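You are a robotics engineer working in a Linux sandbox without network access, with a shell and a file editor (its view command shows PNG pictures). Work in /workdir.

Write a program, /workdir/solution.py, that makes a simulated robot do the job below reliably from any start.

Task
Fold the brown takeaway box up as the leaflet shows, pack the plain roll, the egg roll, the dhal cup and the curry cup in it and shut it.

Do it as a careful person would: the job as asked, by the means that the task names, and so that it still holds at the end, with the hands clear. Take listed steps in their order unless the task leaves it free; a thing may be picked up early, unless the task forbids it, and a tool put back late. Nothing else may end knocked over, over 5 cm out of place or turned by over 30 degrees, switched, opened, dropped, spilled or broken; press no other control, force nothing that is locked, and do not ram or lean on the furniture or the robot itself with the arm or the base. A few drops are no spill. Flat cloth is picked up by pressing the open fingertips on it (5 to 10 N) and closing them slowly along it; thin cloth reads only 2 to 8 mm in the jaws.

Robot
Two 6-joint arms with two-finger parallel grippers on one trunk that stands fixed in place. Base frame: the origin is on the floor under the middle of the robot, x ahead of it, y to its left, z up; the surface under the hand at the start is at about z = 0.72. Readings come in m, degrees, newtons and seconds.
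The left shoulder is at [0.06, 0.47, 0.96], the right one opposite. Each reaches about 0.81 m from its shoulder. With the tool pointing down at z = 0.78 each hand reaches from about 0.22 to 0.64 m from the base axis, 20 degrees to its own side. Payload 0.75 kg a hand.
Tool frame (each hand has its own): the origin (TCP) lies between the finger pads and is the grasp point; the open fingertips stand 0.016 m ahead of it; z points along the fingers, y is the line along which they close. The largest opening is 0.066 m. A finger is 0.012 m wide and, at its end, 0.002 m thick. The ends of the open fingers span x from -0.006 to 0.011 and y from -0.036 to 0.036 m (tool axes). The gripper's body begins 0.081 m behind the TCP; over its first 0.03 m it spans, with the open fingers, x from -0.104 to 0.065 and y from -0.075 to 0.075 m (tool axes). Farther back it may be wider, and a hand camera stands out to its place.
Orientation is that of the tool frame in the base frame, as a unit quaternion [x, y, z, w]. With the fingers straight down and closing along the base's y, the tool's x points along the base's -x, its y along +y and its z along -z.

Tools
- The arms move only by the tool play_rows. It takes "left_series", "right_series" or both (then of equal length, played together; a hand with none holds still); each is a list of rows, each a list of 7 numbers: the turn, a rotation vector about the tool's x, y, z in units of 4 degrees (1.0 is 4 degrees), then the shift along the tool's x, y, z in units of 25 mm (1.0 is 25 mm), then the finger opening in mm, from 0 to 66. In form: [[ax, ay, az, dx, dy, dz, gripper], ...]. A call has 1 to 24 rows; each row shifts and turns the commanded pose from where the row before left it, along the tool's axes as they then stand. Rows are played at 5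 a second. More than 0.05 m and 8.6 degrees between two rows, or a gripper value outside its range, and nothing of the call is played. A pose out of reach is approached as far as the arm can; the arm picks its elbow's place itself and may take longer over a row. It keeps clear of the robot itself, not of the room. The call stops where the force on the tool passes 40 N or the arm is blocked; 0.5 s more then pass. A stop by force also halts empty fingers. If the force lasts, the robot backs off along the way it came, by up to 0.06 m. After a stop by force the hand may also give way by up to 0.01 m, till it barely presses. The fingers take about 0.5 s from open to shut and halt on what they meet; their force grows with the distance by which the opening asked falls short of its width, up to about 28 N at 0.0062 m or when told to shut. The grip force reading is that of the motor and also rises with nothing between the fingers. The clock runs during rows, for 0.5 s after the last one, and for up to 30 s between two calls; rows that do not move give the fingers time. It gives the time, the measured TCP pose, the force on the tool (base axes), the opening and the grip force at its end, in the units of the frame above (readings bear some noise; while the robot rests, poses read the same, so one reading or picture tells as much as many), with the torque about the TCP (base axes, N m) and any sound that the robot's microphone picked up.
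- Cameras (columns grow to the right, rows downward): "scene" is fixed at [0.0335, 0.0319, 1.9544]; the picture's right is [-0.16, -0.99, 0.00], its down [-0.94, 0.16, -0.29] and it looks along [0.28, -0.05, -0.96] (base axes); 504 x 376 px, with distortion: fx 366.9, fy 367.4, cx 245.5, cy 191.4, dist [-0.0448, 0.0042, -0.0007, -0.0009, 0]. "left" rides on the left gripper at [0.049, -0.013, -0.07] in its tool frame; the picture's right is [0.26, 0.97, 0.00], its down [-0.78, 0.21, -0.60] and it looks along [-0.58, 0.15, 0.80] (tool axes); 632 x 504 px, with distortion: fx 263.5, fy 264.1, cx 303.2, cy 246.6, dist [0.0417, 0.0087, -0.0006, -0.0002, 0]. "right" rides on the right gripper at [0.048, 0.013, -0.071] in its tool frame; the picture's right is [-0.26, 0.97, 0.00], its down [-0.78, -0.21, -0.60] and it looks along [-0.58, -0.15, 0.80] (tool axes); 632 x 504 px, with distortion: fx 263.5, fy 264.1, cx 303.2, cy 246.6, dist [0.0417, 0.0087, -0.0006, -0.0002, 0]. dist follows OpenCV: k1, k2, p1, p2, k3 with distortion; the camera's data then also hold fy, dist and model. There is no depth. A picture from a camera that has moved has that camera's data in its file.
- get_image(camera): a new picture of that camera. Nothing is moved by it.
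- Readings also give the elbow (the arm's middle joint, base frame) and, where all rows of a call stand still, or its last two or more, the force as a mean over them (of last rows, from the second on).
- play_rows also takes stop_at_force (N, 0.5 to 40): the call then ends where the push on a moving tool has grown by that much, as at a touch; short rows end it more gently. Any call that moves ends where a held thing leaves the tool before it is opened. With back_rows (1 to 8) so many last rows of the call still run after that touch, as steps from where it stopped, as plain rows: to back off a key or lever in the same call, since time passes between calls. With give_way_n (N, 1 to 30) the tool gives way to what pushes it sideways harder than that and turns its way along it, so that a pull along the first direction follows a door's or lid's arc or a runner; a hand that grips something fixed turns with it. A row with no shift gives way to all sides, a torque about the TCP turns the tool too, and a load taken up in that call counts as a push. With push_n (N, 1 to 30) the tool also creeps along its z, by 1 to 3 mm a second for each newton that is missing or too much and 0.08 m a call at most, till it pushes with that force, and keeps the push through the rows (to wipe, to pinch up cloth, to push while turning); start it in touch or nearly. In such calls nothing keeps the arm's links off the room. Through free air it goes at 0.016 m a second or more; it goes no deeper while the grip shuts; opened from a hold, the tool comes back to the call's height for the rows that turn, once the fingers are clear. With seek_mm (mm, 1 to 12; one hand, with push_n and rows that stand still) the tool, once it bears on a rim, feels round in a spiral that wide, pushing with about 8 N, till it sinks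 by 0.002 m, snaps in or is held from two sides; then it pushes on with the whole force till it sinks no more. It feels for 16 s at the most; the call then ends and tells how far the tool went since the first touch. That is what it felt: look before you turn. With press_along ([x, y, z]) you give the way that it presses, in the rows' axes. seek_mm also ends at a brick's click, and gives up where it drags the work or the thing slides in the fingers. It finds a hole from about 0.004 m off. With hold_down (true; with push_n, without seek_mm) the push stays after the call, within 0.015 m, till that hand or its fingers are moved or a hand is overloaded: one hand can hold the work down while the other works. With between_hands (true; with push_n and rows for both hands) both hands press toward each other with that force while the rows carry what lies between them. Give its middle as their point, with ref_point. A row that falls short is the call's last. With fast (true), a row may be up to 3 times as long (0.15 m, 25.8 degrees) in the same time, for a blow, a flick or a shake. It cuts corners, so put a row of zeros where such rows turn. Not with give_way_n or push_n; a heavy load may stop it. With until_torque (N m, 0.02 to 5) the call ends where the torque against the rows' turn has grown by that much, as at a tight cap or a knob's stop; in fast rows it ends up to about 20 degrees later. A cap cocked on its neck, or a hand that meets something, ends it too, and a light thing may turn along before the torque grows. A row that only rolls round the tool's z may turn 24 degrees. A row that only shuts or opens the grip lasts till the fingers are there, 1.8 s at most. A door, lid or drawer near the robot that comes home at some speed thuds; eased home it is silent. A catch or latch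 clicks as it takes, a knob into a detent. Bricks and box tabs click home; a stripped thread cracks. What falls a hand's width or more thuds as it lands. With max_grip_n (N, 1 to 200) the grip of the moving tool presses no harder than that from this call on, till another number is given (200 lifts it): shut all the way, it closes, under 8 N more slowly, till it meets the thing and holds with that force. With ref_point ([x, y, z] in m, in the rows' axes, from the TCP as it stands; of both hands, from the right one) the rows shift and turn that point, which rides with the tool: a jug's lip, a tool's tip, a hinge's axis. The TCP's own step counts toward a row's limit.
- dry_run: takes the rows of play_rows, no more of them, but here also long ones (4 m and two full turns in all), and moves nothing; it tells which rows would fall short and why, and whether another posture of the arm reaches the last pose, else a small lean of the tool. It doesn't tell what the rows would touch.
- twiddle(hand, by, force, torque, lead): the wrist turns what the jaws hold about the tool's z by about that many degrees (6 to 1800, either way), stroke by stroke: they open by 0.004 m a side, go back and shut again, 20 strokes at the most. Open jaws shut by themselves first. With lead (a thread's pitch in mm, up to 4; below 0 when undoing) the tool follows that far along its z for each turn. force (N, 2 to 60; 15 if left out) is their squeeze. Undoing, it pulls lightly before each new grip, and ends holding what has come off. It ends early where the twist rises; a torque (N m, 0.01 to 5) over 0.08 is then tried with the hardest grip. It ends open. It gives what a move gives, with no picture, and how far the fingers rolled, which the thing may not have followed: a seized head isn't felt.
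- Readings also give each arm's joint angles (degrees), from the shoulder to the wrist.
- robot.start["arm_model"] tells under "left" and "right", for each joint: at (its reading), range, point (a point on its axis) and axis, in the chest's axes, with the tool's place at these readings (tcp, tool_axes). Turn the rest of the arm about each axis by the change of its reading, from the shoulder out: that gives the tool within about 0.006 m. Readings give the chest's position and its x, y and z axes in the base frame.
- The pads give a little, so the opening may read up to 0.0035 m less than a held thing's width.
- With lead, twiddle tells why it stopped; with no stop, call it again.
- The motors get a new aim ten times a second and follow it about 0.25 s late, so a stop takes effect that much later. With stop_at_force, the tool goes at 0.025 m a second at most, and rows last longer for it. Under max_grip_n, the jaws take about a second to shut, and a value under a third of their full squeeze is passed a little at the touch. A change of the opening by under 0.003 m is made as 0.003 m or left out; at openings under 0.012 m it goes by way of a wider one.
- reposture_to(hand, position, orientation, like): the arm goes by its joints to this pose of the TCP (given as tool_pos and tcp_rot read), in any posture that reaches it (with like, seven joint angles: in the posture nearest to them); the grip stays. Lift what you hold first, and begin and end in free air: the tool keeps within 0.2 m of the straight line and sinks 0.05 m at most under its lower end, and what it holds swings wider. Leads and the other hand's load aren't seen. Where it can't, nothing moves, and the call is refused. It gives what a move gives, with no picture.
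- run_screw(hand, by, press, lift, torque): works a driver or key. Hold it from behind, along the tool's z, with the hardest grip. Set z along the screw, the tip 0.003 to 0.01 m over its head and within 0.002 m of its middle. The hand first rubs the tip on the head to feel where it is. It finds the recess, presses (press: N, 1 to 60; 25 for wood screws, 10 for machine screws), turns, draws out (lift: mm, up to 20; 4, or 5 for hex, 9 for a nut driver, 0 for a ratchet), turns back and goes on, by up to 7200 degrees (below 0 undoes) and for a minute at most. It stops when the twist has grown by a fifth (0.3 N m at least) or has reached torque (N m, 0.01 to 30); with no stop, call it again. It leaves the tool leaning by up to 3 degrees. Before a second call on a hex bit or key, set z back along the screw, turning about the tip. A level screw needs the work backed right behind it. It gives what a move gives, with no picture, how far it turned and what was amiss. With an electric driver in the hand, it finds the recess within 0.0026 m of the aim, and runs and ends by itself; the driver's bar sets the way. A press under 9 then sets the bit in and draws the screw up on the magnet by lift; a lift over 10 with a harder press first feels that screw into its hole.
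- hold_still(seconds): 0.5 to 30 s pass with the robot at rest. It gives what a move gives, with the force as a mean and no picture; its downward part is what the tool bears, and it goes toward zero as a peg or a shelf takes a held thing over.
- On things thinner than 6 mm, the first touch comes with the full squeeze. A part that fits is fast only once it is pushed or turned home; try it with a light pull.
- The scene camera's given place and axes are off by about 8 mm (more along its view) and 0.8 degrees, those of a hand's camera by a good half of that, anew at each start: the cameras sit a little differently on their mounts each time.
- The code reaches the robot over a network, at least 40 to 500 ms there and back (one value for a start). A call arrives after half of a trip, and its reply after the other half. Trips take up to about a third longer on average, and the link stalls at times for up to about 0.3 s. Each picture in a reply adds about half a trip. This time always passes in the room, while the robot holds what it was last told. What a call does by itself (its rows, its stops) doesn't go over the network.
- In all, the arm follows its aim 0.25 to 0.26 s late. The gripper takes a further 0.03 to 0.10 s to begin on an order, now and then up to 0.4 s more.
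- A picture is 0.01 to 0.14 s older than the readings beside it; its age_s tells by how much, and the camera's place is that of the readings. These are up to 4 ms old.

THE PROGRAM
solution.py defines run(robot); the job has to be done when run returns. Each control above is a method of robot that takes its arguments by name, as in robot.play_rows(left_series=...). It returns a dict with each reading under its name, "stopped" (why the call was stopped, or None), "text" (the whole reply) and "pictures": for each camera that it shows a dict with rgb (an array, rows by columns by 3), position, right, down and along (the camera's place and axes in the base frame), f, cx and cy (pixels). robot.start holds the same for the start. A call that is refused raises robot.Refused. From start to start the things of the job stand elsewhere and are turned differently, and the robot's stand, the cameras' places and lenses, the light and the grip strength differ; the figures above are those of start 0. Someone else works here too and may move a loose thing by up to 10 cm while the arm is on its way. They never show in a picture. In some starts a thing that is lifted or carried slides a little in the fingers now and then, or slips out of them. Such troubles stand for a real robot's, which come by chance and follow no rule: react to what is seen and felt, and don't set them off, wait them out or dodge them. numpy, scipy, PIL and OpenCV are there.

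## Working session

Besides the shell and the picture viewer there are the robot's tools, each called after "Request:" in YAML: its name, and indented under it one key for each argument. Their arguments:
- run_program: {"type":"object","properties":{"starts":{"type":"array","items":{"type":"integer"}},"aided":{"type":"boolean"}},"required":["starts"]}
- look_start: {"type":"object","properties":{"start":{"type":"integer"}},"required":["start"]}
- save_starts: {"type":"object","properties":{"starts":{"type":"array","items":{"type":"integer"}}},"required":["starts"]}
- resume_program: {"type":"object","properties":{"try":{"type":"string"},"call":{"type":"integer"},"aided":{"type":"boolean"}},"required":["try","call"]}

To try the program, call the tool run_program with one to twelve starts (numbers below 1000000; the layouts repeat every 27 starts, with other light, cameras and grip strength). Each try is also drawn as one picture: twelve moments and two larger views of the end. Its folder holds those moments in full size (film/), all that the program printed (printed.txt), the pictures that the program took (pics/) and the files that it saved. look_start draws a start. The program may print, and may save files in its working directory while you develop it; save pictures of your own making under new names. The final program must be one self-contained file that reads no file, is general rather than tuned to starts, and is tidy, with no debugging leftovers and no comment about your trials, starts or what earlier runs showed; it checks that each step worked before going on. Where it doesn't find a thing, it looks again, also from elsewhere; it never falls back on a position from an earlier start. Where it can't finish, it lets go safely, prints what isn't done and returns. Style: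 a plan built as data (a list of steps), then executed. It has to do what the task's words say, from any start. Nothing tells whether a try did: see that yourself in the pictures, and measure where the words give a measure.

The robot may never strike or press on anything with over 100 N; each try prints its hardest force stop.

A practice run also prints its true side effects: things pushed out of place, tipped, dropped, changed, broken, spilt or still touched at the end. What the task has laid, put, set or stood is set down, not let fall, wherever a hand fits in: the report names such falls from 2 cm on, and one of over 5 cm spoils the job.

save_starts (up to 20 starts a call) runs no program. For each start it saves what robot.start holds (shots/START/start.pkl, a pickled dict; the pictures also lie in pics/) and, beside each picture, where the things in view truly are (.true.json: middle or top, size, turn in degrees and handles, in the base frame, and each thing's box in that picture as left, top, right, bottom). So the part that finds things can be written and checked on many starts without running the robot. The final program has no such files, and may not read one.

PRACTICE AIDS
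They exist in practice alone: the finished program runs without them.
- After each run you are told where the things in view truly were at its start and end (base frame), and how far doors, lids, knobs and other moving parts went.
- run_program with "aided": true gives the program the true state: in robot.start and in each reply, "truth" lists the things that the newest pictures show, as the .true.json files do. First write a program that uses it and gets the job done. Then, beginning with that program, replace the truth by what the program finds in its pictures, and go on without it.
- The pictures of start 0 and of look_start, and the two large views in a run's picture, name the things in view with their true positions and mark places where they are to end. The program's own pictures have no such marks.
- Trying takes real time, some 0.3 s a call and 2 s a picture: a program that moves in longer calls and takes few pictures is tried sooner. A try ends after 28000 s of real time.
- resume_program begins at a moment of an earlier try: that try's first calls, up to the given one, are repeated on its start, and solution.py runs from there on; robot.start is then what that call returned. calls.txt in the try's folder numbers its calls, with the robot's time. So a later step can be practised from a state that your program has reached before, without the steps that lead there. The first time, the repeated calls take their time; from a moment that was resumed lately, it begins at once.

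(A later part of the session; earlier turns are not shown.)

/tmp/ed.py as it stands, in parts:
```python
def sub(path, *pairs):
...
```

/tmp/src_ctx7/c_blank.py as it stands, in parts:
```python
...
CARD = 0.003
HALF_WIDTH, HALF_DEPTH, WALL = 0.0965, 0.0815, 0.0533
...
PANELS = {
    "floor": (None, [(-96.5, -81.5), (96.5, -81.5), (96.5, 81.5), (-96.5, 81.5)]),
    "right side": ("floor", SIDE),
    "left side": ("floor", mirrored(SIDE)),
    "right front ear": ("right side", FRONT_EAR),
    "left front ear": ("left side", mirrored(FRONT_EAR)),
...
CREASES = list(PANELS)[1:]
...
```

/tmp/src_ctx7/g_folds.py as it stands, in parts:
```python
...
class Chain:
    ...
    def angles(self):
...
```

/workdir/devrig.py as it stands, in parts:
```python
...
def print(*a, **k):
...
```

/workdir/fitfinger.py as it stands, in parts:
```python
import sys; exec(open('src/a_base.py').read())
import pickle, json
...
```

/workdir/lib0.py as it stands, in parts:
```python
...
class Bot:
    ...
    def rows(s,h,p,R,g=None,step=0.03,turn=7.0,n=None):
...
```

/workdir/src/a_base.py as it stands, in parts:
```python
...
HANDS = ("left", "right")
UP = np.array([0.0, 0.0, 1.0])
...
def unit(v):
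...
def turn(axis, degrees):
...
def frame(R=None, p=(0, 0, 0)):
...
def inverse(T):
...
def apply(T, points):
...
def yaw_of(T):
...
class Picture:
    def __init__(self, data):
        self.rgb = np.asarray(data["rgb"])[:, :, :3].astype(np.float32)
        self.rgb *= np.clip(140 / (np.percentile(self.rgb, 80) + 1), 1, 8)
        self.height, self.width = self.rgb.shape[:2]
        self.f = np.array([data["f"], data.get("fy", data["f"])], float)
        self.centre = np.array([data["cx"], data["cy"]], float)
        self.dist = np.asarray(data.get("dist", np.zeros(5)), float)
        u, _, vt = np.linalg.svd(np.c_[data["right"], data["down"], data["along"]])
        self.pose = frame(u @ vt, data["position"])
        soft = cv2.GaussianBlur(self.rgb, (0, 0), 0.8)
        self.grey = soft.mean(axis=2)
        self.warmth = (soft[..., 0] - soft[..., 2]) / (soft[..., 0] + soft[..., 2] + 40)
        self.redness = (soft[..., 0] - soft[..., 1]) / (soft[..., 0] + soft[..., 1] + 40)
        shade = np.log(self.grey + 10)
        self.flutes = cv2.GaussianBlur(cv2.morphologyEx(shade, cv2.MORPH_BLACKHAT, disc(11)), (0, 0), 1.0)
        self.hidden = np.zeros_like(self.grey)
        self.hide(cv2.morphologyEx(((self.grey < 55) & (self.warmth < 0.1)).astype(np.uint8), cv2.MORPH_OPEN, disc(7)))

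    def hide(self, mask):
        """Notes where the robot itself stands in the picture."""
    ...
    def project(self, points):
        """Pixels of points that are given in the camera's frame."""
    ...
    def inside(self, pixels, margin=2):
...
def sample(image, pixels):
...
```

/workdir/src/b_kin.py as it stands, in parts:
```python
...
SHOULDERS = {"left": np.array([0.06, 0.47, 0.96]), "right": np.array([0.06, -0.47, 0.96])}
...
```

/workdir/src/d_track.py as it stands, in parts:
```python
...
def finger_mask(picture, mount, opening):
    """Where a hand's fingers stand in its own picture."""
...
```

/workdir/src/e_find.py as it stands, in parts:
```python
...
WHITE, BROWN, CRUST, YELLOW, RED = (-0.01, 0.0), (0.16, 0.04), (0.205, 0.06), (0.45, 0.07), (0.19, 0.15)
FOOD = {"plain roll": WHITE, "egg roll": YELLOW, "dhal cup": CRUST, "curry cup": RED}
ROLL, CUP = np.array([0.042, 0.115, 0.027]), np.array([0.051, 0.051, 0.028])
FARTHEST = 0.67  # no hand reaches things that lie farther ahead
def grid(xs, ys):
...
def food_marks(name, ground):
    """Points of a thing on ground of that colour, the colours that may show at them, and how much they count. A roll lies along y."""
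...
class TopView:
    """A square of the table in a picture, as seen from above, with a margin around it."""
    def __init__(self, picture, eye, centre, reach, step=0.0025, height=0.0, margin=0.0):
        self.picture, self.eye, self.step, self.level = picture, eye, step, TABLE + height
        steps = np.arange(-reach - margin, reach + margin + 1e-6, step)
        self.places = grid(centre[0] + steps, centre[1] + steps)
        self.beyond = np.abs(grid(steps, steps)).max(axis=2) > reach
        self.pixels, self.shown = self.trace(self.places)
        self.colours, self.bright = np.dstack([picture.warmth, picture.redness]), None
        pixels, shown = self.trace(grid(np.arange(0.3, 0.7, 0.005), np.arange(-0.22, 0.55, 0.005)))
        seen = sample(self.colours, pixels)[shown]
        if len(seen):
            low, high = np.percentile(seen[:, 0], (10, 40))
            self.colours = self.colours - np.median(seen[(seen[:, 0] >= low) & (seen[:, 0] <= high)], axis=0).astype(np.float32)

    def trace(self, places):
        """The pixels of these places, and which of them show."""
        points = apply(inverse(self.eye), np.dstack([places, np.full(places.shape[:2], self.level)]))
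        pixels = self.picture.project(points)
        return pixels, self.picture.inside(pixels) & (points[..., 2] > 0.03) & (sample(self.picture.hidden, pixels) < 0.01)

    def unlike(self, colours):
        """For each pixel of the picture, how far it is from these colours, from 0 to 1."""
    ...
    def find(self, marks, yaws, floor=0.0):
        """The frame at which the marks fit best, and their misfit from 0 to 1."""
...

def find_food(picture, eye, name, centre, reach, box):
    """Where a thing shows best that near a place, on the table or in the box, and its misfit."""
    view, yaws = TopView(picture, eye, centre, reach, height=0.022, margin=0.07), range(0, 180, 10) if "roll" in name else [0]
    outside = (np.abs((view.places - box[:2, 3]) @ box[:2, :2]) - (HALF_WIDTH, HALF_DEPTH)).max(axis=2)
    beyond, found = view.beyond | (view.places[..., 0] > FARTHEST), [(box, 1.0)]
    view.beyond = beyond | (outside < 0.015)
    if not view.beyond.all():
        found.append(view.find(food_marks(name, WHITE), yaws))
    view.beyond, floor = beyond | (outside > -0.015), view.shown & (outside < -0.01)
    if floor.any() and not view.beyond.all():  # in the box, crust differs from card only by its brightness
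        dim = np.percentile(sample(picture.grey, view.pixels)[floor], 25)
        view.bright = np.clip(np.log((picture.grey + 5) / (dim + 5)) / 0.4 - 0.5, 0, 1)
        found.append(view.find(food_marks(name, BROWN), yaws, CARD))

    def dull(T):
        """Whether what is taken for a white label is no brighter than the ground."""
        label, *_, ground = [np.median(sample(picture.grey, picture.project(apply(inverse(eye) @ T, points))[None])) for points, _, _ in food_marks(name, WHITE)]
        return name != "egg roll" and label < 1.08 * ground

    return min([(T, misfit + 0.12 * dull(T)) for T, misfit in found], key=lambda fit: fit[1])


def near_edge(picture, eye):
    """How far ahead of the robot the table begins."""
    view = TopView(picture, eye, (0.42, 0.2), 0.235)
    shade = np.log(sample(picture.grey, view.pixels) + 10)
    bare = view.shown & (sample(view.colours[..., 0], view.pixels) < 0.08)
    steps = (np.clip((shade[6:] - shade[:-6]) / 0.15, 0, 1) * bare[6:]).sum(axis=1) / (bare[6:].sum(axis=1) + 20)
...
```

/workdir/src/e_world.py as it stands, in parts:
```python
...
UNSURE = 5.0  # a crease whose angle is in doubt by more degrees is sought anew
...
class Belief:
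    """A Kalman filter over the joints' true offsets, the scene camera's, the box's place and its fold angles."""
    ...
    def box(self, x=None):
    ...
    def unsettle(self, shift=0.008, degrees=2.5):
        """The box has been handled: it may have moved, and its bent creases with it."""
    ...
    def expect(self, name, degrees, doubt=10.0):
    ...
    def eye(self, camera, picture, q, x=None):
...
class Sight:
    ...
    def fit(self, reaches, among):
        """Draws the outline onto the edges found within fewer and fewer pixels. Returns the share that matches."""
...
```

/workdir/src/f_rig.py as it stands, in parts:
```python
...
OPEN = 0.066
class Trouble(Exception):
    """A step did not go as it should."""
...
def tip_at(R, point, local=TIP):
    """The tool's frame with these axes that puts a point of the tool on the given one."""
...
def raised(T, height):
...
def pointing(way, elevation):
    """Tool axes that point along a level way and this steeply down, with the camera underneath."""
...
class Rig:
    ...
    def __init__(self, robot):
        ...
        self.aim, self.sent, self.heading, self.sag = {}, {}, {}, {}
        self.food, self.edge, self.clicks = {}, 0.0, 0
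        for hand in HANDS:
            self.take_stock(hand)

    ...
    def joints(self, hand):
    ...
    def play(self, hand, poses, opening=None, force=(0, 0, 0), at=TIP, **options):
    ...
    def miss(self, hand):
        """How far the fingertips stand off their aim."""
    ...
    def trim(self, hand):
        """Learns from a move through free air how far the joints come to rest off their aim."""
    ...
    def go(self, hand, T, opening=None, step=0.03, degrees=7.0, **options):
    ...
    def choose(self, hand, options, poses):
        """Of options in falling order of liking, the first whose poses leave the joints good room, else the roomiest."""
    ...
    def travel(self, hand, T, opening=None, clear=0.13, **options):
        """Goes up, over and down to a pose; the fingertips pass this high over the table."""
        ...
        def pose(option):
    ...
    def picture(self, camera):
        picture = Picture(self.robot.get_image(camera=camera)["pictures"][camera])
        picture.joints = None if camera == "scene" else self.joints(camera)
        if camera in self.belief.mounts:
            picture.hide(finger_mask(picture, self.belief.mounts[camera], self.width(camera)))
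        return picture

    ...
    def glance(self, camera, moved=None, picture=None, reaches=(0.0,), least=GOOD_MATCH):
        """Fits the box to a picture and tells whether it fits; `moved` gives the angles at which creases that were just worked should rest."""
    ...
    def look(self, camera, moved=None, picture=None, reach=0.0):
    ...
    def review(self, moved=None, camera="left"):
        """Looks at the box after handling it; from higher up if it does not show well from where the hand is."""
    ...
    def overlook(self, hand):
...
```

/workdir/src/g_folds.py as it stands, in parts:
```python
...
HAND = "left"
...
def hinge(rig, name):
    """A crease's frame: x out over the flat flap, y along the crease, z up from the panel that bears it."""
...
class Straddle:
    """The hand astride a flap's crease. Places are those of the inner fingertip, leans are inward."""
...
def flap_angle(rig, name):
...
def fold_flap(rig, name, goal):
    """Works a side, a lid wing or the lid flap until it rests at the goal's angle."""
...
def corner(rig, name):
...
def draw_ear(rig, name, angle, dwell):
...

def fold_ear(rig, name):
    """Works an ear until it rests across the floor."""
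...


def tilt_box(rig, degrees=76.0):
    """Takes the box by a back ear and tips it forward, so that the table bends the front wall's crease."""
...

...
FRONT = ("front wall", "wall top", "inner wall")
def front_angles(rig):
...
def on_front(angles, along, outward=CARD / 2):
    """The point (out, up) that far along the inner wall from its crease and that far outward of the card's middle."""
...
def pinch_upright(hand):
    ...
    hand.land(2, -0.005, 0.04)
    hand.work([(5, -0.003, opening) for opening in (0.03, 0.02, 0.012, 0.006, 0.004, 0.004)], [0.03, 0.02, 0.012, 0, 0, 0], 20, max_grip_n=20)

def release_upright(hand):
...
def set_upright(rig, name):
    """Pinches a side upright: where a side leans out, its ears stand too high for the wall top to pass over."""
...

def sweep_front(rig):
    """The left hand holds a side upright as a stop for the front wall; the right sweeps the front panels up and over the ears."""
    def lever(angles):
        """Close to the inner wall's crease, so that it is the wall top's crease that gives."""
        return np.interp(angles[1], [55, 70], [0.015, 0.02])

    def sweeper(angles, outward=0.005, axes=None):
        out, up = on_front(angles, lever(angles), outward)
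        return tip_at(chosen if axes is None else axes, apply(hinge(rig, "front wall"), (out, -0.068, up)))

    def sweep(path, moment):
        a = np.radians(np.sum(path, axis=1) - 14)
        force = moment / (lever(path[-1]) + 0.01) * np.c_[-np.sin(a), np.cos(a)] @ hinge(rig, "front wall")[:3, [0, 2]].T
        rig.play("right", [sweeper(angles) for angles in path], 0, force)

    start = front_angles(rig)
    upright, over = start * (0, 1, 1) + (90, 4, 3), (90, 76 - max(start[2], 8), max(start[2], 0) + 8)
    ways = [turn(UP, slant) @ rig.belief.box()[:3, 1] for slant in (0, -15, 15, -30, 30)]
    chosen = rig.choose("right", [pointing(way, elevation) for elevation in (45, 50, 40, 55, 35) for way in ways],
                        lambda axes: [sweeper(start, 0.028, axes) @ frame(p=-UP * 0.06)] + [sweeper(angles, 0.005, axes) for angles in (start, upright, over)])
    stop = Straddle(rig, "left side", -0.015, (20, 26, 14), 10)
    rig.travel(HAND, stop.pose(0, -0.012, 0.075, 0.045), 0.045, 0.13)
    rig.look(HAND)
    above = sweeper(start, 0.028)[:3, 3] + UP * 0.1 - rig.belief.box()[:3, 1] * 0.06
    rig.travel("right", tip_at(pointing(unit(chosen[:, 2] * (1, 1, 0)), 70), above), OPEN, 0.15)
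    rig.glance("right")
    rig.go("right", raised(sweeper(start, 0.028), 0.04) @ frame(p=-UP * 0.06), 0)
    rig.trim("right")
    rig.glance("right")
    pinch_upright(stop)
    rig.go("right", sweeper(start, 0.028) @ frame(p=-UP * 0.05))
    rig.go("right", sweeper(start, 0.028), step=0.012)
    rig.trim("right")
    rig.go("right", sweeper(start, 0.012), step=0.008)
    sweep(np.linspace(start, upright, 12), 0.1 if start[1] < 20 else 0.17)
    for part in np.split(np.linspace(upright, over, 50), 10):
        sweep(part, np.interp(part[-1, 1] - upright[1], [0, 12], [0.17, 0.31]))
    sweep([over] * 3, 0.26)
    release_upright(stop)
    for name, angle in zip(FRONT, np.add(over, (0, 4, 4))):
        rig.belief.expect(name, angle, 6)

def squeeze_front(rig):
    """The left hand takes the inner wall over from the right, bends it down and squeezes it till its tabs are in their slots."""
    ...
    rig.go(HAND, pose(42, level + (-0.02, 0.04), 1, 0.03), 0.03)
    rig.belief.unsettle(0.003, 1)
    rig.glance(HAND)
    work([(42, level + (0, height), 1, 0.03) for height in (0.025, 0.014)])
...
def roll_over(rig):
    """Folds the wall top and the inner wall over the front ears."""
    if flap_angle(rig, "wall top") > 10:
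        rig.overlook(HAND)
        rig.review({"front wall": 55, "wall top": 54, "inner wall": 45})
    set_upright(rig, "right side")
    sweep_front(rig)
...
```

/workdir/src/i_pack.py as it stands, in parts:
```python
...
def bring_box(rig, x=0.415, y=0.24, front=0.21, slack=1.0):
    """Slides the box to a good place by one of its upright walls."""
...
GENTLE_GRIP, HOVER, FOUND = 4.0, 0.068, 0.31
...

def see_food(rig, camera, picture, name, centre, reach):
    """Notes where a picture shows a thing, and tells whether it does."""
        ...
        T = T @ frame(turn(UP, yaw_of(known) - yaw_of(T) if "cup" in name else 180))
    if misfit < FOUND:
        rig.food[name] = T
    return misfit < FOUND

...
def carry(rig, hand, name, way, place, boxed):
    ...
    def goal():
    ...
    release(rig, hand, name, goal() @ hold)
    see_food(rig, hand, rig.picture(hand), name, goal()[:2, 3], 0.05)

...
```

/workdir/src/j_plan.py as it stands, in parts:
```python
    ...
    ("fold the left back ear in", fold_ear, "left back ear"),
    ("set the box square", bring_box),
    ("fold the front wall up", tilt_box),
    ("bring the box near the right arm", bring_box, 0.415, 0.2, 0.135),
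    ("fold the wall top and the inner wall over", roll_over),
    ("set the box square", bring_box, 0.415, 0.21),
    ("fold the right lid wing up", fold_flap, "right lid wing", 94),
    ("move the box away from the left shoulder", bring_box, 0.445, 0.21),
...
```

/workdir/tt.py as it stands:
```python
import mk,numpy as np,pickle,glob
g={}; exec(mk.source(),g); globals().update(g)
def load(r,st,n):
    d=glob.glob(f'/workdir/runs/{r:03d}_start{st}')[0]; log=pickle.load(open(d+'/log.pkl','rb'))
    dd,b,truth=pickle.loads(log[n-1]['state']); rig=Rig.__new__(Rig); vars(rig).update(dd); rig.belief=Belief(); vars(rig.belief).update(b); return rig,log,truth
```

View /workdir/v/a.png

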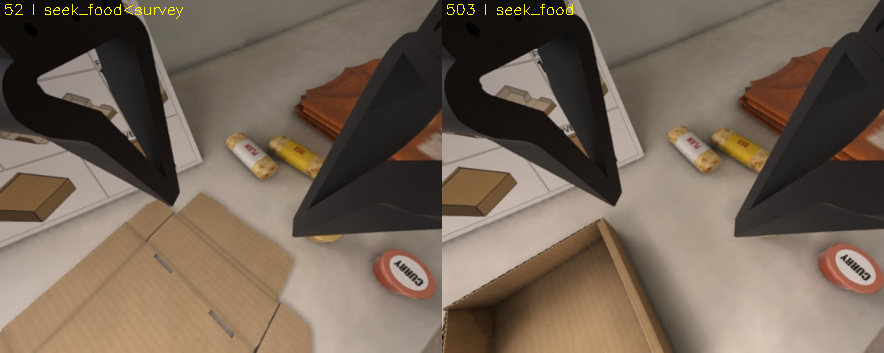

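```bash
cd /workdir && cat > fb3.py <<'EOF'
"""fb3.py part parts runs : dumps features of food finds"""
import sys,re,os
os.environ['OMP_NUM_THREADS']='1'
from tt import *
cv2.setNumThreads(1)
part,parts=map(int,sys.argv[1:3]); rows=[]
for d in [d for r in sys.argv[3:] for d in sorted(glob.glob(f'runs/{int(r):03d}_*'))][part::parts]:
    log=pickle.load(open(d+'/log.pkl','rb')); txt=open(d+'/out.txt').read()
    for n in sorted({int(m) for m in re.findall(r'#(\d+) FOOD',txt)}):
        e=log[n-1]; dd,b,tr=pickle.loads(e['state']); w=Belief(); vars(w).update(b); c=e['cam']; p=Picture(e['pic'])
        if c=='scene': continue
        p.hide(finger_mask(p,w.mounts[c],dd['reading'][c+'_width'])); wide='seek' in e['tag']; eye=w.eye(c,p,e['q'])
        for name in FOOD if wide else re.findall(rf'#{n} FOOD (\w+ \w+)',txt)[:1]:
            t=tr[name]; T,m=find_food(p,eye,name,(0.45,0.1) if wide else np.add(t['centre'][:2],.01),0.32 if wide else 0.11,w.box())
            err=np.linalg.norm(T[:2,3]-t['centre'][:2]); ok=err<.028 and ('cup' in name or abs((yaw_of(T)-t['yaw']+90)%180-90)<20)
            x,y=grid(np.arange(-.007,.0071,.001),np.arange(-.014,.0141,.001)).reshape(-1,2).T
            px=p.project(apply(inverse(eye)@T,np.c_[x,y,0*x+.027])); g_=sample(p.grey,px[None])[0]; hid=(sample(p.hidden,px[None])[0]>0.01)|~p.inside(px)
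            label,*_,ground=[np.median(sample(p.grey,p.project(apply(inverse(eye)@T,pts))[None])) for pts,_,_ in food_marks(name,WHITE)]
            rows.append((d[5:],n,c,name,wide,ok,m,label/ground,np.percentile(g_,10)/np.percentile(g_,90),hid.mean(),t['centre'][2]>.7355))
pickle.dump(rows,open(f'/tmp/fb3_{part}.pkl','wb'))
EOF
(python3 fb3.py 0 2 76 77 & python3 fb3.py 1 2 76 77; wait); cat > a_.py <<'EOF'
import pickle,numpy as np
R=sum([pickle.load(open(f'/tmp/fb3_{k}.pkl','rb')) for k in (0,1)],[])
for name in ('plain roll','egg roll','dhal cup','curry cup'):
    T=[r for r in R if r[3]==name and r[5] and r[6]<.36]; F=[r for r in R if r[3]==name and not r[5] and r[6]<.38]
    print(name,len(T),'m',np.percentile([r[6] for r in T],(10,50,90)).round(2),'lab',np.percentile([r[7] for r in T],(0,5,50)).round(2),'let',np.percentile([r[8] for r in T if r[9]<.5],(50,90,97,100)).round(2))
    for r in F: print('  F',r[0],r[1],r[2][0],*np.round(r[6:10],2))
    for r in [r for r in R if r[3]==name and not r[4] and (r[6]>.29 or not r[5])]: print('  miss',r[0],r[1],r[2][0],r[5],*np.round(r[6:10],2),r[10])
EOF
python3 a_.py
```

```text
plain roll 82 m [0.1  0.15 0.22] lab [1.16 1.24 1.45] let [0.59 0.71 0.75 0.76]
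  F 077_start10 26 r 0.18 1.28 0.92 0.0
  F 077_start10 34 r 0.24 1.48 0.95 0.0
  F 077_start10 36 r 0.18 1.19 0.93 0.0
  F 077_start10 39 l 0.31 1.35 0.98 0.0
  F 077_start10 495 r 0.3 1.14 0.92 0.0
  F 077_start10 500 l 0.27 2.28 0.96 0.0
  F 077_start7 506 r 0.37 0.91 0.78 0.0
  miss 077_start0 503 l False 0.41 0.98 0.91 0.0 False
  miss 076_start5 478 l True 0.31 2.5 0.49 0.09 True
  miss 077_start10 521 r True 0.37 1.19 0.92 0.8 False
  miss 077_start7 506 r False 0.37 0.91 0.78 0.0 False
egg roll 56 m [0.11 0.15 0.27] lab [0.87 0.89 1.07] let [0.67 0.75 0.76 0.77]
  miss 077_start10 584 l False 0.46 0.91 0.89 1.0 True
  miss 077_start7 561 l True 0.31 2.02 0.59 0.0 True
dhal cup 52 m [0.04 0.07 0.17] lab [1.23 1.28 1.57] let [0.41 0.44 0.53 0.54]
  F 076_start0 28 r 0.37 1.34 0.83 0.0
  F 076_start13 28 r 0.36 1.23 0.71 0.0
  F 077_start0 27 r 0.37 1.34 0.73 0.0
  F 077_start13 27 r 0.36 1.25 0.73 0.0
  F 077_start7 52 l 0.37 1.29 0.86 0.0
curry cup 52 m [0.06 0.1  0.28] lab [1.21 1.23 1.51] let [0.4  0.56 0.71 0.75]
```

```bash
cd /workdir && cat > a_.py <<'EOF'
from tt import *
import re
for d in ['runs/077_start10','runs/077_start7','runs/077_start22','runs/076_start5']:
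    log=pickle.load(open(d+'/log.pkl','rb')); txt=open(d+'/out.txt').read()
    for n,name,m0 in re.findall(r'#(\d+) FOOD (\w+ \w+) m(\S+)',txt):
        n=int(n); e=log[n-1]; dd,b,tr=pickle.loads(e['state']); t=tr[name]
        if t['centre'][2]<.7355 or e['cam']!='left': continue
        w=Belief(); vars(w).update(b); c=e['cam']; p=Picture(e['pic']); p.hide(finger_mask(p,w.mounts[c],dd['reading'][c+'_width'])); eye=w.eye(c,p,e['q']); box=w.box()
        view=TopView(p,eye,t['centre'][:2],0.008,height=.022,margin=.15)
        outside = (np.abs((view.places - box[:2, 3]) @ box[:2, :2]) - (HALF_WIDTH, HALF_DEPTH)).max(axis=2)
        floor=view.shown&(outside<-0.01); dim=np.percentile(sample(p.grey,view.pixels)[floor],25); view.bright=np.clip(np.log((p.grey+5)/(dim+5))/.4-.5,0,1)
        marks=food_marks(name,BROWN); T,m=view.find(marks,[t['yaw'],t['yaw']+2] if 'roll' in name else [0],CARD); out=''
        for pts,cols,wt in marks:
            px=p.project(apply(inverse(eye)@T,pts)); ins=p.inside(px)&(sample(p.hidden,px[None])[0]<.01)
            out+=' | %.2f in%.1f'%(np.where(p.inside(px),sample(view.unlike(cols),px[None])[0],.5).mean(),ins.mean())
            if ins.sum()>5: out+=' c%.2f,%.2f b%.2f'%(*np.median(sample(view.colours,px[None])[0][ins],axis=0),np.median(np.log((sample(p.grey,px[None])[0][ins]+5)/(dim+5))))
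        print(d[5:],n,name[:5],m0,'%.2f'%m,out)
EOF
python3 a_.py
```

```text
077_start10 555 plain 0.23 0.21  | 0.03 in1.0 c-0.04,-0.01 b0.91 | 0.31 in0.7 c0.17,0.06 b0.71 | 0.30 in1.0 c0.21,0.07 b0.48 | 0.26 in0.8 c0.12,0.06 b-0.11
077_start10 584 egg r 0.50 0.74  | 0.95 in0.9 c0.12,0.01 b0.36 | 0.50 in0.0 | 0.79 in1.0 c0.25,0.01 b0.45 | 0.67 in0.6 c0.01,0.00 b0.19
077_start10 591 egg r 0.44 0.47  | 0.50 in0.0 | 0.44 in0.1 c0.20,0.07 b0.65 | 0.50 in0.0 | 0.43 in0.2 c0.13,0.06 b-0.03
077_start10 593 egg r 0.17 0.15  | 0.01 in1.0 c0.44,0.07 b0.67 | 0.22 in0.8 c0.21,0.06 b0.72 | 0.14 in1.0 c0.19,0.06 b0.77 | 0.25 in0.9 c0.12,0.05 b-0.12
077_start10 608 dhal  0.17 0.08  | 0.03 in1.0 c-0.04,-0.01 b1.17 | 0.02 in1.0 c0.25,0.07 b0.83 | 0.29 in1.0 c0.13,0.06 b0.10
077_start7 531 plain 0.20 0.16  | 0.02 in1.0 c-0.03,-0.00 b0.85 | 0.23 in0.9 c0.19,0.06 b0.71 | 0.20 in1.0 c0.22,0.07 b0.52 | 0.23 in0.8 c0.16,0.07 b-0.13
077_start7 561 egg r 0.33 0.32  | 0.27 in1.0 c0.46,0.05 b0.70 | 0.17 in1.0 c0.21,0.06 b0.76 | 0.41 in1.0 c0.19,0.05 b0.82 | 0.41 in0.8 c0.16,0.07 b0.30
077_start7 568 egg r 0.43 0.50  | 0.50 in0.0 | 0.50 in0.0 | 0.50 in0.0 | 0.48 in0.1 c0.15,0.07 b0.34
077_start7 570 egg r 0.27 0.21  | 0.09 in1.0 c0.48,0.06 b0.76 | 0.12 in1.0 c0.21,0.06 b0.81 | 0.22 in1.0 c0.20,0.06 b0.86 | 0.43 in0.9 c0.16,0.07 b0.17
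077_start7 584 dhal  0.18 0.09  | 0.06 in1.0 c-0.04,-0.01 b1.15 | 0.02 in1.0 c0.26,0.07 b0.84 | 0.32 in1.0 c0.16,0.08 b0.12
077_start7 599 curry 0.35 0.11  | 0.08 in1.0 c-0.05,-0.02 b1.36 | 0.01 in1.0 c0.23,0.19 b0.89 | 0.39 in1.0 c0.16,0.08 b0.33
077_start7 605 curry 0.46 0.42  | 0.49 in0.1 c-0.05,-0.03 b1.49 | 0.35 in0.3 c0.22,0.18 b1.06 | 0.48 in0.4 c0.18,0.09 b0.19
077_start7 607 curry 0.29 0.11  | 0.08 in1.0 c-0.05,-0.02 b1.33 | 0.02 in1.0 c0.21,0.18 b0.88 | 0.40 in1.0 c0.16,0.08 b0.29
077_start22 484 plain 0.20 0.15  | 0.01 in1.0 c-0.02,-0.00 b0.88 | 0.22 in1.0 c0.21,0.06 b0.68 | 0.18 in1.0 c0.23,0.07 b0.51 | 0.22 in0.8 c0.16,0.07 b-0.12
077_start22 514 egg r 0.26 0.17  | 0.03 in1.0 c0.53,0.07 b0.64 | 0.23 in1.0 c0.21,0.06 b0.71 | 0.15 in1.0 c0.23,0.07 b0.71 | 0.32 in0.8 c0.16,0.07 b-0.04
077_start22 528 dhal  0.20 0.08  | 0.02 in1.0 c-0.03,-0.01 b1.16 | 0.03 in1.0 c0.27,0.07 b0.81 | 0.30 in1.0 c0.17,0.07 b0.09
077_start22 557 curry 0.32 0.09  | 0.03 in1.0 c-0.03,-0.01 b1.27 | 0.01 in1.0 c0.25,0.19 b0.73 | 0.37 in1.0 c0.16,0.07 b0.31
077_start22 563 curry 0.45 0.35  | 0.36 in0.3 c-0.03,-0.01 b1.42 | 0.29 in0.4 c0.24,0.19 b0.90 | 0.49 in0.5 c0.21,0.08 b0.39
077_start22 565 curry 0.33 0.09  | 0.03 in1.0 c-0.03,-0.01 b1.36 | 0.01 in1.0 c0.24,0.19 b0.83 | 0.38 in1.0 c0.16,0.07 b0.37
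077_start22 573 curry 0.33 0.09  | 0.03 in1.0 c-0.03,-0.01 b1.27 | 0.02 in1.0 c0.25,0.19 b0.74 | 0.38 in1.0 c0.17,0.08 b0.27
077_start22 585 curry 0.44 0.35  | 0.35 in0.3 c-0.03,-0.01 b1.42 | 0.29 in0.4 c0.24,0.19 b0.90 | 0.48 in0.5 c0.21,0.08 b0.37
077_start22 587 curry 0.32 0.10  | 0.02 in1.0 c-0.03,-0.01 b1.32 | 0.03 in1.0 c0.24,0.19 b0.79 | 0.38 in1.0 c0.16,0.07 b0.25
077_start22 595 curry 0.33 0.10  | 0.02 in1.0 c-0.03,-0.01 b1.28 | 0.02 in1.0 c0.25,0.19 b0.74 | 0.39 in1.0 c0.17,0.08 b0.21
076_start5 476 plain 0.46 0.20  | 0.04 in1.0 c-0.04,-0.01 b0.89 | 0.30 in1.0 c0.21,0.06 b0.50 | 0.29 in1.0 c0.18,0.05 b0.68 | 0.23 in0.8 c0.12,0.05 b-0.12
076_start5 476 plain 0.43 0.20  | 0.04 in1.0 c-0.04,-0.01 b0.89 | 0.30 in1.0 c0.21,0.06 b0.50 | 0.29 in1.0 c0.18,0.05 b0.68 | 0.23 in0.8 c0.12,0.05 b-0.12
076_start5 478 plain 0.37 0.30  | 0.11 in0.8 c-0.02,-0.00 b0.75 | 0.42 in1.0 c0.21,0.07 b0.40 | 0.51 in0.0 | 0.25 in0.8 c0.13,0.06 b-0.13
076_start5 478 plain 0.50 0.30  | 0.11 in0.8 c-0.02,-0.00 b0.75 | 0.42 in1.0 c0.21,0.07 b0.40 | 0.51 in0.0 | 0.25 in0.8 c0.13,0.06 b-0.13
```

```bash
cd /workdir && cat > a_.py <<'EOF'
from tt import *
for d in ['runs/077_start10','runs/077_start7','runs/077_start22','runs/077_start0']:
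    log=pickle.load(open(d+'/log.pkl','rb'))
    for cam in HANDS:
        rows=[]
        for n,e in enumerate(log,1):
            if e['kind']!='pic' or e['cam']!=cam or 'state' not in e: continue
            dd,b,tr=pickle.loads(e['state']); w=Belief(); vars(w).update(b)
            if cam not in w.mounts or 'mounts' in e['tag']: continue
            p=Picture(e['pic']); p.hide(finger_mask(p,w.mounts[cam],dd['reading'][cam+'_width'])); eye=w.eye(cam,p,e['q'])
            v=TopView(p,eye,(.4,.2),.01); _,shown=v.trace(grid(np.arange(0.3, 0.7, 0.005), np.arange(-0.22, 0.55, 0.005)))
            rows.append((n,shown.mean(),p.warmth[0,0]-v.colours[0,0,0],p.redness[0,0]-v.colours[0,0,1]))
        r=np.array(rows); big=r[r[:,1]>.3]; print(d[5:],cam,len(r),'big',len(big),np.percentile(big[:,2],(0,50,100)).round(3),np.percentile(big[:,3],(0,50,100)).round(3),'all',np.percentile(r[:,2],(0,25,50,75,90,100)).round(3),'best',r[r[:,1].argmax()].round(3))
EOF
python3 a_.py
```

```text
077_start10 left 105 big 48 [0.041 0.069 0.166] [0.018 0.027 0.071] all [0.036 0.058 0.069 0.085 0.18  0.207] best [4.73e+02 6.63e-01 6.60e-02 2.60e-02]
077_start10 right 27 big 21 [0.082 0.087 0.099] [0.046 0.048 0.052] all [0.078 0.085 0.088 0.093 0.096 0.105] best [6.38e+02 7.41e-01 8.50e-02 4.60e-02]
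077_start7 left 102 big 48 [0.068 0.084 0.198] [0.036 0.04  0.088] all [0.063 0.077 0.085 0.093 0.197 0.201] best [6.18e+02 8.27e-01 9.30e-02 4.80e-02]
077_start7 right 19 big 15 [0.001 0.035 0.058] [0.    0.017 0.029] all [0.001 0.023 0.039 0.049 0.055 0.058] best [3.00e+01 7.35e-01 3.10e-02 1.60e-02]
077_start22 left 96 big 51 [0.026 0.034 0.154] [0.005 0.008 0.059] all [0.025 0.032 0.035 0.04  0.159 0.165] best [5.79e+02 6.58e-01 3.40e-02 8.00e-03]
077_start22 right 19 big 13 [0.026 0.037 0.043] [0.01  0.013 0.016] all [0.026 0.037 0.04  0.043 0.043 0.047] best [5.31e+02 7.96e-01 3.70e-02 1.30e-02]
077_start0 left 88 big 24 [0.044 0.069 0.088] [0.008 0.02  0.03 ] all [0.042 0.064 0.072 0.097 0.192 0.194] best [18.     0.791  0.072  0.021]
077_start0 right 8 big 8 [0.052 0.069 0.088] [0.018 0.024 0.034] all [0.052 0.058 0.069 0.073 0.082 0.088] best [8.    0.647 0.059 0.02 ]
```

```bash
cd /workdir && python3 sm.py 77/7 s13-13 | cut -c1-170 | head -50; grep -h "sweep<" runs/07[67]_*/out.txt | grep -oE " e-?[0-9]+,-?[0-9]+,-?[0-9]+" | python3 -c "
import sys,numpy as np
a=np.array([list(map(int,l.strip()[1:].split(','))) for l in sys.stdin]); print(len(a),np.sort(np.linalg.norm(a,axis=1)).round()[-30:])"
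```

```text
== 13 fold the wall top and the inner wall over (after #308, 1218s)
#309 travel<sweep_front l -104,6,80 e1,-2,1 F0,-1,3 w45.1/0 |
#310 LOOK l m0.94 at 413,199,0 err 5,6,1.1 LFE=88(87)?
#311 travel<sweep_front r -74,-223,143 e-1,1,1 F0,1,2 w65.9/0 |
#312 LOOK r m0.89 at 411,200,-0 err 3,7,1.0 LFE=88(87)?
#313 sweep_front<roll_over r -64,-202,107 e1,-2,-2 F0,1,2 w0.0/14 |
#314 LOOK r m0.96 at 410,200,-0 err 2,7,0.8 LFE=88(87)?
#315 touch_down<land l -108,7,15 e1,-1,0 F-2,1,3 w40.0/0 |
#316 touch_down<land l -111,10,5 e0,-1,1 F-2,0,15 w40.0/0 |
#317 work<pinch_upright l -102,12,5 e-6,1,1 F-12,8,30 w2.6/20 | box=404,193,-1 LS=92
#318 sweep_front<roll_over r -68,-193,61 e0,0,0 F-1,-4,2 w0.0/14 |
#319 sweep_front<roll_over r -70,-158,27 e0,0,0 F-3,-5,3 w0.0/16 |
#320 sweep_front<roll_over r -68,-149,36 e0,-2,-2 F-1,0,-4 w0.0/15 | FW=44
#321 sweep<sweep_front r -69,-81,77 e-1,2,1 F-5,-11,3 w0.0/15 | FW=90 IW=7 RFE=91 WT=9
#322 sweep<sweep_front r -73,-75,81 e-5,7,5 F-4,-12,4 w0.0/14 | IW=11 WT=14
#323 sweep<sweep_front r -73,-72,79 e-5,7,3 F-4,-14,3 w0.0/14 | WT=19
#324 sweep<sweep_front r -72,-69,78 e-4,7,3 F-3,-12,5 w0.0/15 | RFE=94 WT=25
#325 sweep<sweep_front r -72,-68,76 e-4,6,2 F-2,-10,6 w0.0/15 | LFE=90 WT=28
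#326 sweep<sweep_front r -72,-67,75 e-4,5,2 F-2,-10,8 w0.0/15 | WT=32
#327 sweep<sweep_front r -72,-64,73 e-4,5,2 F-3,-14,8 w0.0/15 | box=406,193,-1 RFE=96 WT=38
#328 sweep<sweep_front r -72,-62,72 e-4,4,2 F-4,-15,11 w0.0/15 | IW=14 WT=42
#329 sweep<sweep_front r -72,-61,70 e-4,4,1 F-1,-7,10 w0.0/14 | IW=12 RFE=100 WT=52
#330 sweep<sweep_front r -72,-59,66 e-4,2,-1 F-2,-8,11 w0.0/14 | RFE=103 RS=83 WT=64
#331 sweep<sweep_front r -72,-58,64 e-4,0,-2 F-4,-14,14 w0.0/15 | IW=15 WT=68
#332 sweep<sweep_front r -72,-57,64 e-4,1,-1 F-4,-13,12 w0.0/14 |
#333 work<release_upright l -108,9,6 e-3,-1,1 F2,-1,-1 w24.0/0 | RS=85 WT=70
#334 leave<release_upright l -110,10,90 e-4,0,2 F0,1,-4 w24.3/0 |
#335 squeeze_front<roll_over l 25,-39,106 e-5,1,0 F-6,1,3 w30.4/0 | WT=72
#336 LOOK l m0.92 at 404,202,-1 err -2,8,0.4 RS=82(85) LS=81(92) RFE=87(103) LFE=88(90)? FW=90(90) WT=72(72)? IW=13(13)?
#337 work<squeeze_front l 23,-61,79 e-2,0,0 F-5,2,2 w30.4/0 | box=406,195,-1 IW=12
#338 work<squeeze_front l 33,-58,70 e3,2,4 F-6,3,6 w30.1/0 | WT=75
#339 squeeze_front<roll_over l 33,-58,66 e3,2,0 F-4,1,10 w28.2/0 r -65,-57,86 e-3,2,-4 F5,7,-4 w0.0/15 | IW=18 RS=87 WT=77
#340 squeeze_front<roll_over r -61,-164,254 e1,1,-3 F4,6,-1 w0.0/15 |
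#341 work<squeeze_front l 33,-64,43 e3,9,-7 F-6,8,4 w50.9/1 | box=404,198,-2 IW=15 LS=89 RFE=93 WT=89
#342 work<squeeze_front l 32,-58,30 e1,1,-1 F1,-3,7 w48.0/0 | IW=20 RS=90 WT=98
#343 work<<lambda> l 32,-59,31 e2,5,-4 F8,-6,0 w48.3/1 | box=404,195,-2
#344 work<squeeze_front l 31,-64,26 e0,0,0 F4,-3,2 w37.1/1 | IW=36 RFE=90 >> row 8 : the held thing left the tool
#345 work<squeeze_front l 31,-64,26 e1,0,3 F5,-5,0 w37.1/2 |
#346 work<squeeze_front l 30,-68,18 e0,-1,4 F6,-6,3 w31.4/2 | IW=53
#347 work<squeeze_front l 31,-70,13 e1,-2,5 F-2,2,6 w29.1/2 | box=403,193,-2 IW=59
#348 work<squeeze_front l 31,-76,13 e1,2,3 F-2,5,4 w10.9/18 | IW=107 RS=88 WT=70
#349 work<squeeze_front l 31,-79,8 e1,-1,5 F1,-1,23 w9.3/18 | IW=101 WT=80 >> heard: click, click
#350 work<squeeze_front l 28,-77,8 e-2,1,0 F-7,7,2 w30.1/0 | box=402,195,-2
#351 work<squeeze_front l 28,-77,98 e-2,1,-2 F0,0,-4 w40.0/0 |
#352 LOOK l m0.85 at 405,201,0 err 3,6,2.2
#353 travel<park r -37,-737,252 e5,9,-7 F6,-1,0 w65.9/0 |
#354 travel<park r -73,-773,254 e2,4,-2 F4,-1,0 w65.9/0 |
180 [18. 18. 19. 19. 19. 19. 19. 20. 21. 21. 21. 22. 36. 37. 38. 38. 38. 38.
 39. 39. 39. 39. 40. 40. 40. 41. 41. 42. 42. 43.]
```

```bash
cd /workdir && cat > a_.py <<'EOF'
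from ed import sub
sub('src/a_base.py','''        self.hidden = np.zeros_like(self.grey)
''','''        self.hidden, self.tints = np.zeros_like(self.grey), []
''')
sub('src/e_find.py','''        self.colours, self.bright = np.dstack([picture.warmth, picture.redness]), None
        pixels, shown = self.trace(grid(np.arange(0.3, 0.7, 0.005), np.arange(-0.22, 0.55, 0.005)))
        seen = sample(self.colours, pixels)[shown]
        if len(seen):
            low, high = np.percentile(seen[:, 0], (10, 40))
            self.colours = self.colours - np.median(seen[(seen[:, 0] >= low) & (seen[:, 0] <= high)], axis=0).astype(np.float32)
''','''        colours, self.bright = np.dstack([picture.warmth, picture.redness]), None
        self.colours = colours - np.float32(self.tint(colours))

    def tint(self, colours):
        """The table's colour in that picture of this camera which showed most of it."""
        pixels, shown = self.trace(grid(np.arange(0.3, 0.7, 0.005), np.arange(-0.22, 0.55, 0.005)))
        seen = sample(colours, pixels)[shown]
        if len(seen) > 10:
            low, high = np.percentile(seen[:, 0], (10, 40))
            self.picture.tints.append((len(seen), *np.median(seen[(seen[:, 0] >= low) & (seen[:, 0] <= high)], axis=0)))
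        return max(self.picture.tints, default=(0, 0, 0))[1:]
''')
s=open('src/e_find.py').read()
a=s.index('def find_food('); b=s.index('def near_edge')
s=s[:a]+'''def labelled(picture, eye, name, T):
    """Whether a thing that lay there would have letters on its label, and the label be brighter than the ground if it is white."""
    def shades(points):
        return sample(picture.grey, picture.project(apply(inverse(eye) @ T, points))[None])

    letters = grid(np.arange(-0.007, 0.0071, 0.001), np.arange(-0.014, 0.0141, 0.001)).reshape(-1, 2)
    ink, paper = np.percentile(shades(np.c_[letters, np.full(len(letters), ROLL[2])]), (10, 90))
    label, *_, ground = [np.median(shades(points)) for points, _, _ in food_marks(name, WHITE)]
    return ink < 0.85 * paper and (name == "egg roll" or label > 1.08 * ground)


def find_food(picture, eye, name, centre, reach, box):
    """Where a thing shows best that near a place, on the table or in the box, and its misfit."""
    view, yaws = TopView(picture, eye, centre, reach, height=0.022, margin=0.07), range(0, 180, 10) if "roll" in name else [0]
    outside = (np.abs((view.places - box[:2, 3]) @ box[:2, :2]) - (HALF_WIDTH, HALF_DEPTH)).max(axis=2)
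    beyond, found = view.beyond | (view.places[..., 0] > FARTHEST), [(box, 1.0)]

    def search(barred, ground, floor):
        view.beyond = beyond | barred
        for _ in range(3):
            if view.beyond.all():
                return
            T, misfit = view.find(food_marks(name, ground), yaws, floor)
            plain = not labelled(picture, eye, name, T)
            found.append((T, misfit + 0.15 * plain))
            if misfit > 0.3 or not plain:
                return
            view.beyond |= np.linalg.norm(view.places - T[:2, 3], axis=2) < 0.03

    search(outside < 0.015, WHITE, 0.0)
    inside = view.shown & (outside < -0.01)
    if inside.any():  # in the box, crust differs from card only by its brightness
        dim = np.percentile(sample(picture.grey, view.pixels)[inside], 25)
        view.bright = np.clip(np.log((picture.grey + 5) / (dim + 5)) / 0.4 - 0.5, 0, 1)
        search(outside > -0.015, BROWN, CARD)
    return min(found, key=lambda fit: fit[1])


'''+s[b:]
open('src/e_find.py','w').write(s)
sub('src/f_rig.py','''        self.food, self.edge, self.clicks = {}, 0.0, 0
''','''        self.food, self.edge, self.clicks, self.tints = {}, 0.0, 0, {}
''','''        picture.joints = None if camera == "scene" else self.joints(camera)
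''','''        picture.joints = None if camera == "scene" else self.joints(camera)
        picture.tints = self.tints.setdefault(camera, [])
''')
sub('src/i_pack.py','def see_food(rig, camera, picture, name, centre, reach):','def see_food(rig, camera, picture, name, centre, reach, most=FOUND):',
'''    if misfit < FOUND:
        rig.food[name] = T
    return misfit < FOUND''','''    if misfit < most:
        rig.food[name] = T
    return misfit < most''',
'see_food(rig, hand, rig.picture(hand), name, goal()[:2, 3], 0.05)','see_food(rig, hand, rig.picture(hand), name, goal()[:2, 3], 0.04, FOUND + 0.08)')

s=open('src/g_folds.py').read()
a=s.index('def fold_ear('); b=s.index('def tilt_box')
s=s[:a]+'''def inspect_ear(rig, name):
    """Looks at an ear from close by, from one side after another, till its angle is plain."""
    for bearing in (0, 45, -45):
        if rig.belief.doubt(name) > 4:
            box, origin, _, inward = corner(rig, name)
            target = apply(box, origin + 0.025 * inward + UP * WALL)
            way = turn(UP, bearing) @ ((target - SHOULDERS[HAND]) * (1, 1, 0))
            rig.view(HAND, target, [(way, elevation, 0.15) for elevation in (95, 85, 105, 75)])
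            rig.belief.unsettle(0.002, 0.5)
            rig.look(HAND)


def steady_side(rig, name):
    """Sees to it that an ear's side stands well on the table and upright."""
    side, (box, origin, _, _) = PANELS[name][0], corner(rig, name)
    bring_box(rig, slack=0 if apply(box, origin)[0] < rig.edge - 0.005 else 2.5)
    if flap_angle(rig, side) < 72:
        if all(flap_angle(rig, ear) < 20 for ear in CREASES if PANELS[ear][0] == side):
            fold_flap(rig, side, 83)
        else:
            set_upright(rig, side)


def fold_ear(rig, name, spare=0):
    """Works an ear until it rests across the floor, or short of that by no more than `spare` degrees."""
    held = 149
    for _ in range(7):
        inspect_ear(rig, name)
        if flap_angle(rig, name) - min(rig.belief.doubt(name), 6) > (80 if "front" in name else 77) - spare:
            return
        steady_side(rig, name)
        angle = flap_angle(rig, name)
        if angle < 17 and "front" in name:  # any farther, and the inner finger would stand in a slot of the floor
            draw_ear(rig, name, min(75, angle + 88), 2)
        elif angle < 58:
            draw_ear(rig, name, min(132, angle + 88), 6 if angle > 20 else 2)
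        else:
            held = min(held + 4, 160)
            draw_ear(rig, name, held, 8)
    raise Trouble(f"the {name} does not stay in")


def check_ears(rig, which):
    """Looks whether the front or the back ears have stayed in, and folds them again where not."""
    for name in (f"right {which} ear", f"left {which} ear"):
        rig.belief.expect(name, flap_angle(rig, name), 15)
        fold_ear(rig, name, 5)


'''+s[b:]
a=s.index('def sweep_front('); b=s.index('def squeeze_front')
s=s[:a]+'''def sweep_front(rig):
    """The left hand holds a side upright as a stop for the front wall; the right sweeps the front panels up and over the ears."""
    def lever(angles):
        """Close to the inner wall's crease, so that it is the wall top's crease that gives."""
        return np.interp(angles[1], [55, 70], [0.015, 0.02])

    def sweeper(angles, outward=0.005, axes=None, farther=0.0):
        out, up = on_front(angles, lever(angles) + farther, outward)
        return tip_at(chosen if axes is None else axes, apply(hinge(rig, "front wall"), (out, -0.068, up)))

    def stages():
        start = front_angles(rig)
        return start, start * (0, 1, 1) + (90, 4, 3), (90, 76 - max(start[2], 8), max(start[2], 0) + 8)

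    def ready(back=0.0, axes=None):
        """Before the front panels, and higher than the food."""
        return sweeper(front_angles(rig), 0.022, axes, 0.02) @ frame(p=-UP * back)

    def sweep(path, moment):
        a = np.radians(np.sum(path, axis=1) - 14)
        force = moment / (lever(path[-1]) + 0.01) * np.c_[-np.sin(a), np.cos(a)] @ hinge(rig, "front wall")[:3, [0, 2]].T
        rig.play("right", [sweeper(angles) for angles in path], 0, force)
        if np.linalg.norm(rig.miss("right")) > 0.028:
            raise Trouble("the front wall does not give")

    ways = [turn(UP, slant) @ rig.belief.box()[:3, 1] for slant in (0, -15, 15, -30, 30)]
    chosen = rig.choose("right", [pointing(way, elevation) for elevation in (45, 50, 40, 55, 35) for way in ways],
                        lambda axes: [ready(0.06, axes)] + [sweeper(angles, 0.005, axes) for angles in stages()])
    stop = Straddle(rig, "left side", -0.015, (20, 26, 14), 10)
    rig.travel(HAND, stop.pose(0, -0.012, 0.075, 0.045), 0.045, 0.13)
    rig.look(HAND)
    above = ready()[:3, 3] + UP * 0.085 - rig.belief.box()[:3, 1] * 0.05
    rig.travel("right", tip_at(pointing(unit(chosen[:, 2] * (1, 1, 0)), 70), above), OPEN, 0.15)
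    seen = rig.glance("right", {"front wall": flap_angle(rig, "front wall")})
    rig.go("right", raised(ready(0.05), 0.03), 0)
    rig.trim("right")
    if not (rig.glance("right") or seen):
        raise Trouble("the front wall does not show as it should")
    start, upright, over = stages()
    pinch_upright(stop)
    rig.go("right", ready(0.04))
    rig.go("right", ready(), step=0.012)
    rig.trim("right")
    rig.go("right", sweeper(start, 0.012), step=0.008)
    for name in FRONT:
        rig.belief.expect(name, flap_angle(rig, name), 20)
    for part in np.split(np.linspace(start, upright, 12), 2):
        sweep(part, 0.1 if start[1] < 20 else 0.17)
    for part in np.split(np.linspace(upright, over, 50), 10):
        sweep(part, np.interp(part[-1, 1] - upright[1], [0, 12], [0.17, 0.31]))
    sweep([over] * 3, 0.26)
    release_upright(stop)
    for name, angle, doubt in zip(FRONT, np.add(over, (0, 4, 4)), (1, 6, 6)):
        rig.belief.expect(name, angle, doubt)


'''+s[b:]
open('src/g_folds.py','w').write(s)
sub('src/g_folds.py','[0.03, 0.02, 0.012, 0, 0, 0], 20, max_grip_n=20)','[0.03, 0.02, 0.012, 0, 0, 0], 14, max_grip_n=20)',
'''    rig.belief.unsettle(0.003, 1)
    rig.glance(HAND)''','''    rig.belief.unsettle(0.006, 1.5)
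    rig.glance(HAND)''',
'''    if flap_angle(rig, "wall top") > 10:
        rig.overlook(HAND)
        rig.review({"front wall": 55, "wall top": 54, "inner wall": 45})
''','''    if flap_angle(rig, "wall top") > 10 or rig.belief.doubt("wall top") > UNSURE:
        rig.overlook(HAND)
        rig.review({"front wall": 55, "wall top": 54, "inner wall": 45} if flap_angle(rig, "wall top") > 60 else None)
''')
sub('src/j_plan.py','''    ("set the box square", bring_box),
    ("fold the front wall up", tilt_box),''','''    ("check the front ears", check_ears, "front"),
    ("set the box square", bring_box),
    ("fold the front wall up", tilt_box),''',
'''    ("set the box square", bring_box, 0.415, 0.21),
    ("fold the right lid wing up"''','''    ("check the back ears", check_ears, "back"),
    ("set the box square", bring_box, 0.415, 0.21),
    ("fold the right lid wing up"''')
EOF
python3 a_.py && grep -n "lock\|held" src/*.py | grep -v "^src/g_folds.*held" | head -20
```

```text
src/c_blank.py:6:# y toward the lid, z up. Outlines are those of the flat blank, in mm, anticlockwise, each beginning
src/e_world.py:19:        self.mounts, self.held = {}, np.zeros(len(CREASES), bool)
src/e_world.py:42:        doubts = np.r_[shift, shift, 0, 0, 0, np.radians(degrees), np.where(np.abs(self.x[FOLDS]) > 0.15, 0.035, 0.005) * ~self.held]
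src/e_world.py:52:    def lock(self, angles):
src/e_world.py:56:            self.held[CREASES.index(name)] = True
src/e_world.py:94:            strays = [name for name, held in zip(CREASES, self.held) if not held and name not in moved and sight.strays(name)]
src/g_folds.py:491:    rig.belief.lock(LOCKED)
src/i_pack.py:5:def locked(rig):
src/i_pack.py:6:    return rig.belief.held.any()
src/i_pack.py:33:    walls = ["front wall"] if locked(rig) else [name for name in ("left side", "right side") if flap_angle(rig, name) > 60]
src/i_pack.py:39:        middle = (np.interp(height, [0, 0.012], [0.02, 0.04]) / np.tan(np.radians(flap_angle(rig, name))) - 0.0033 * locked(rig), 0, 0.032 + height)
src/i_pack.py:174:    """Looks at a thing from above and closes the fingers round it. Tells whether it lay as expected and is held."""
```

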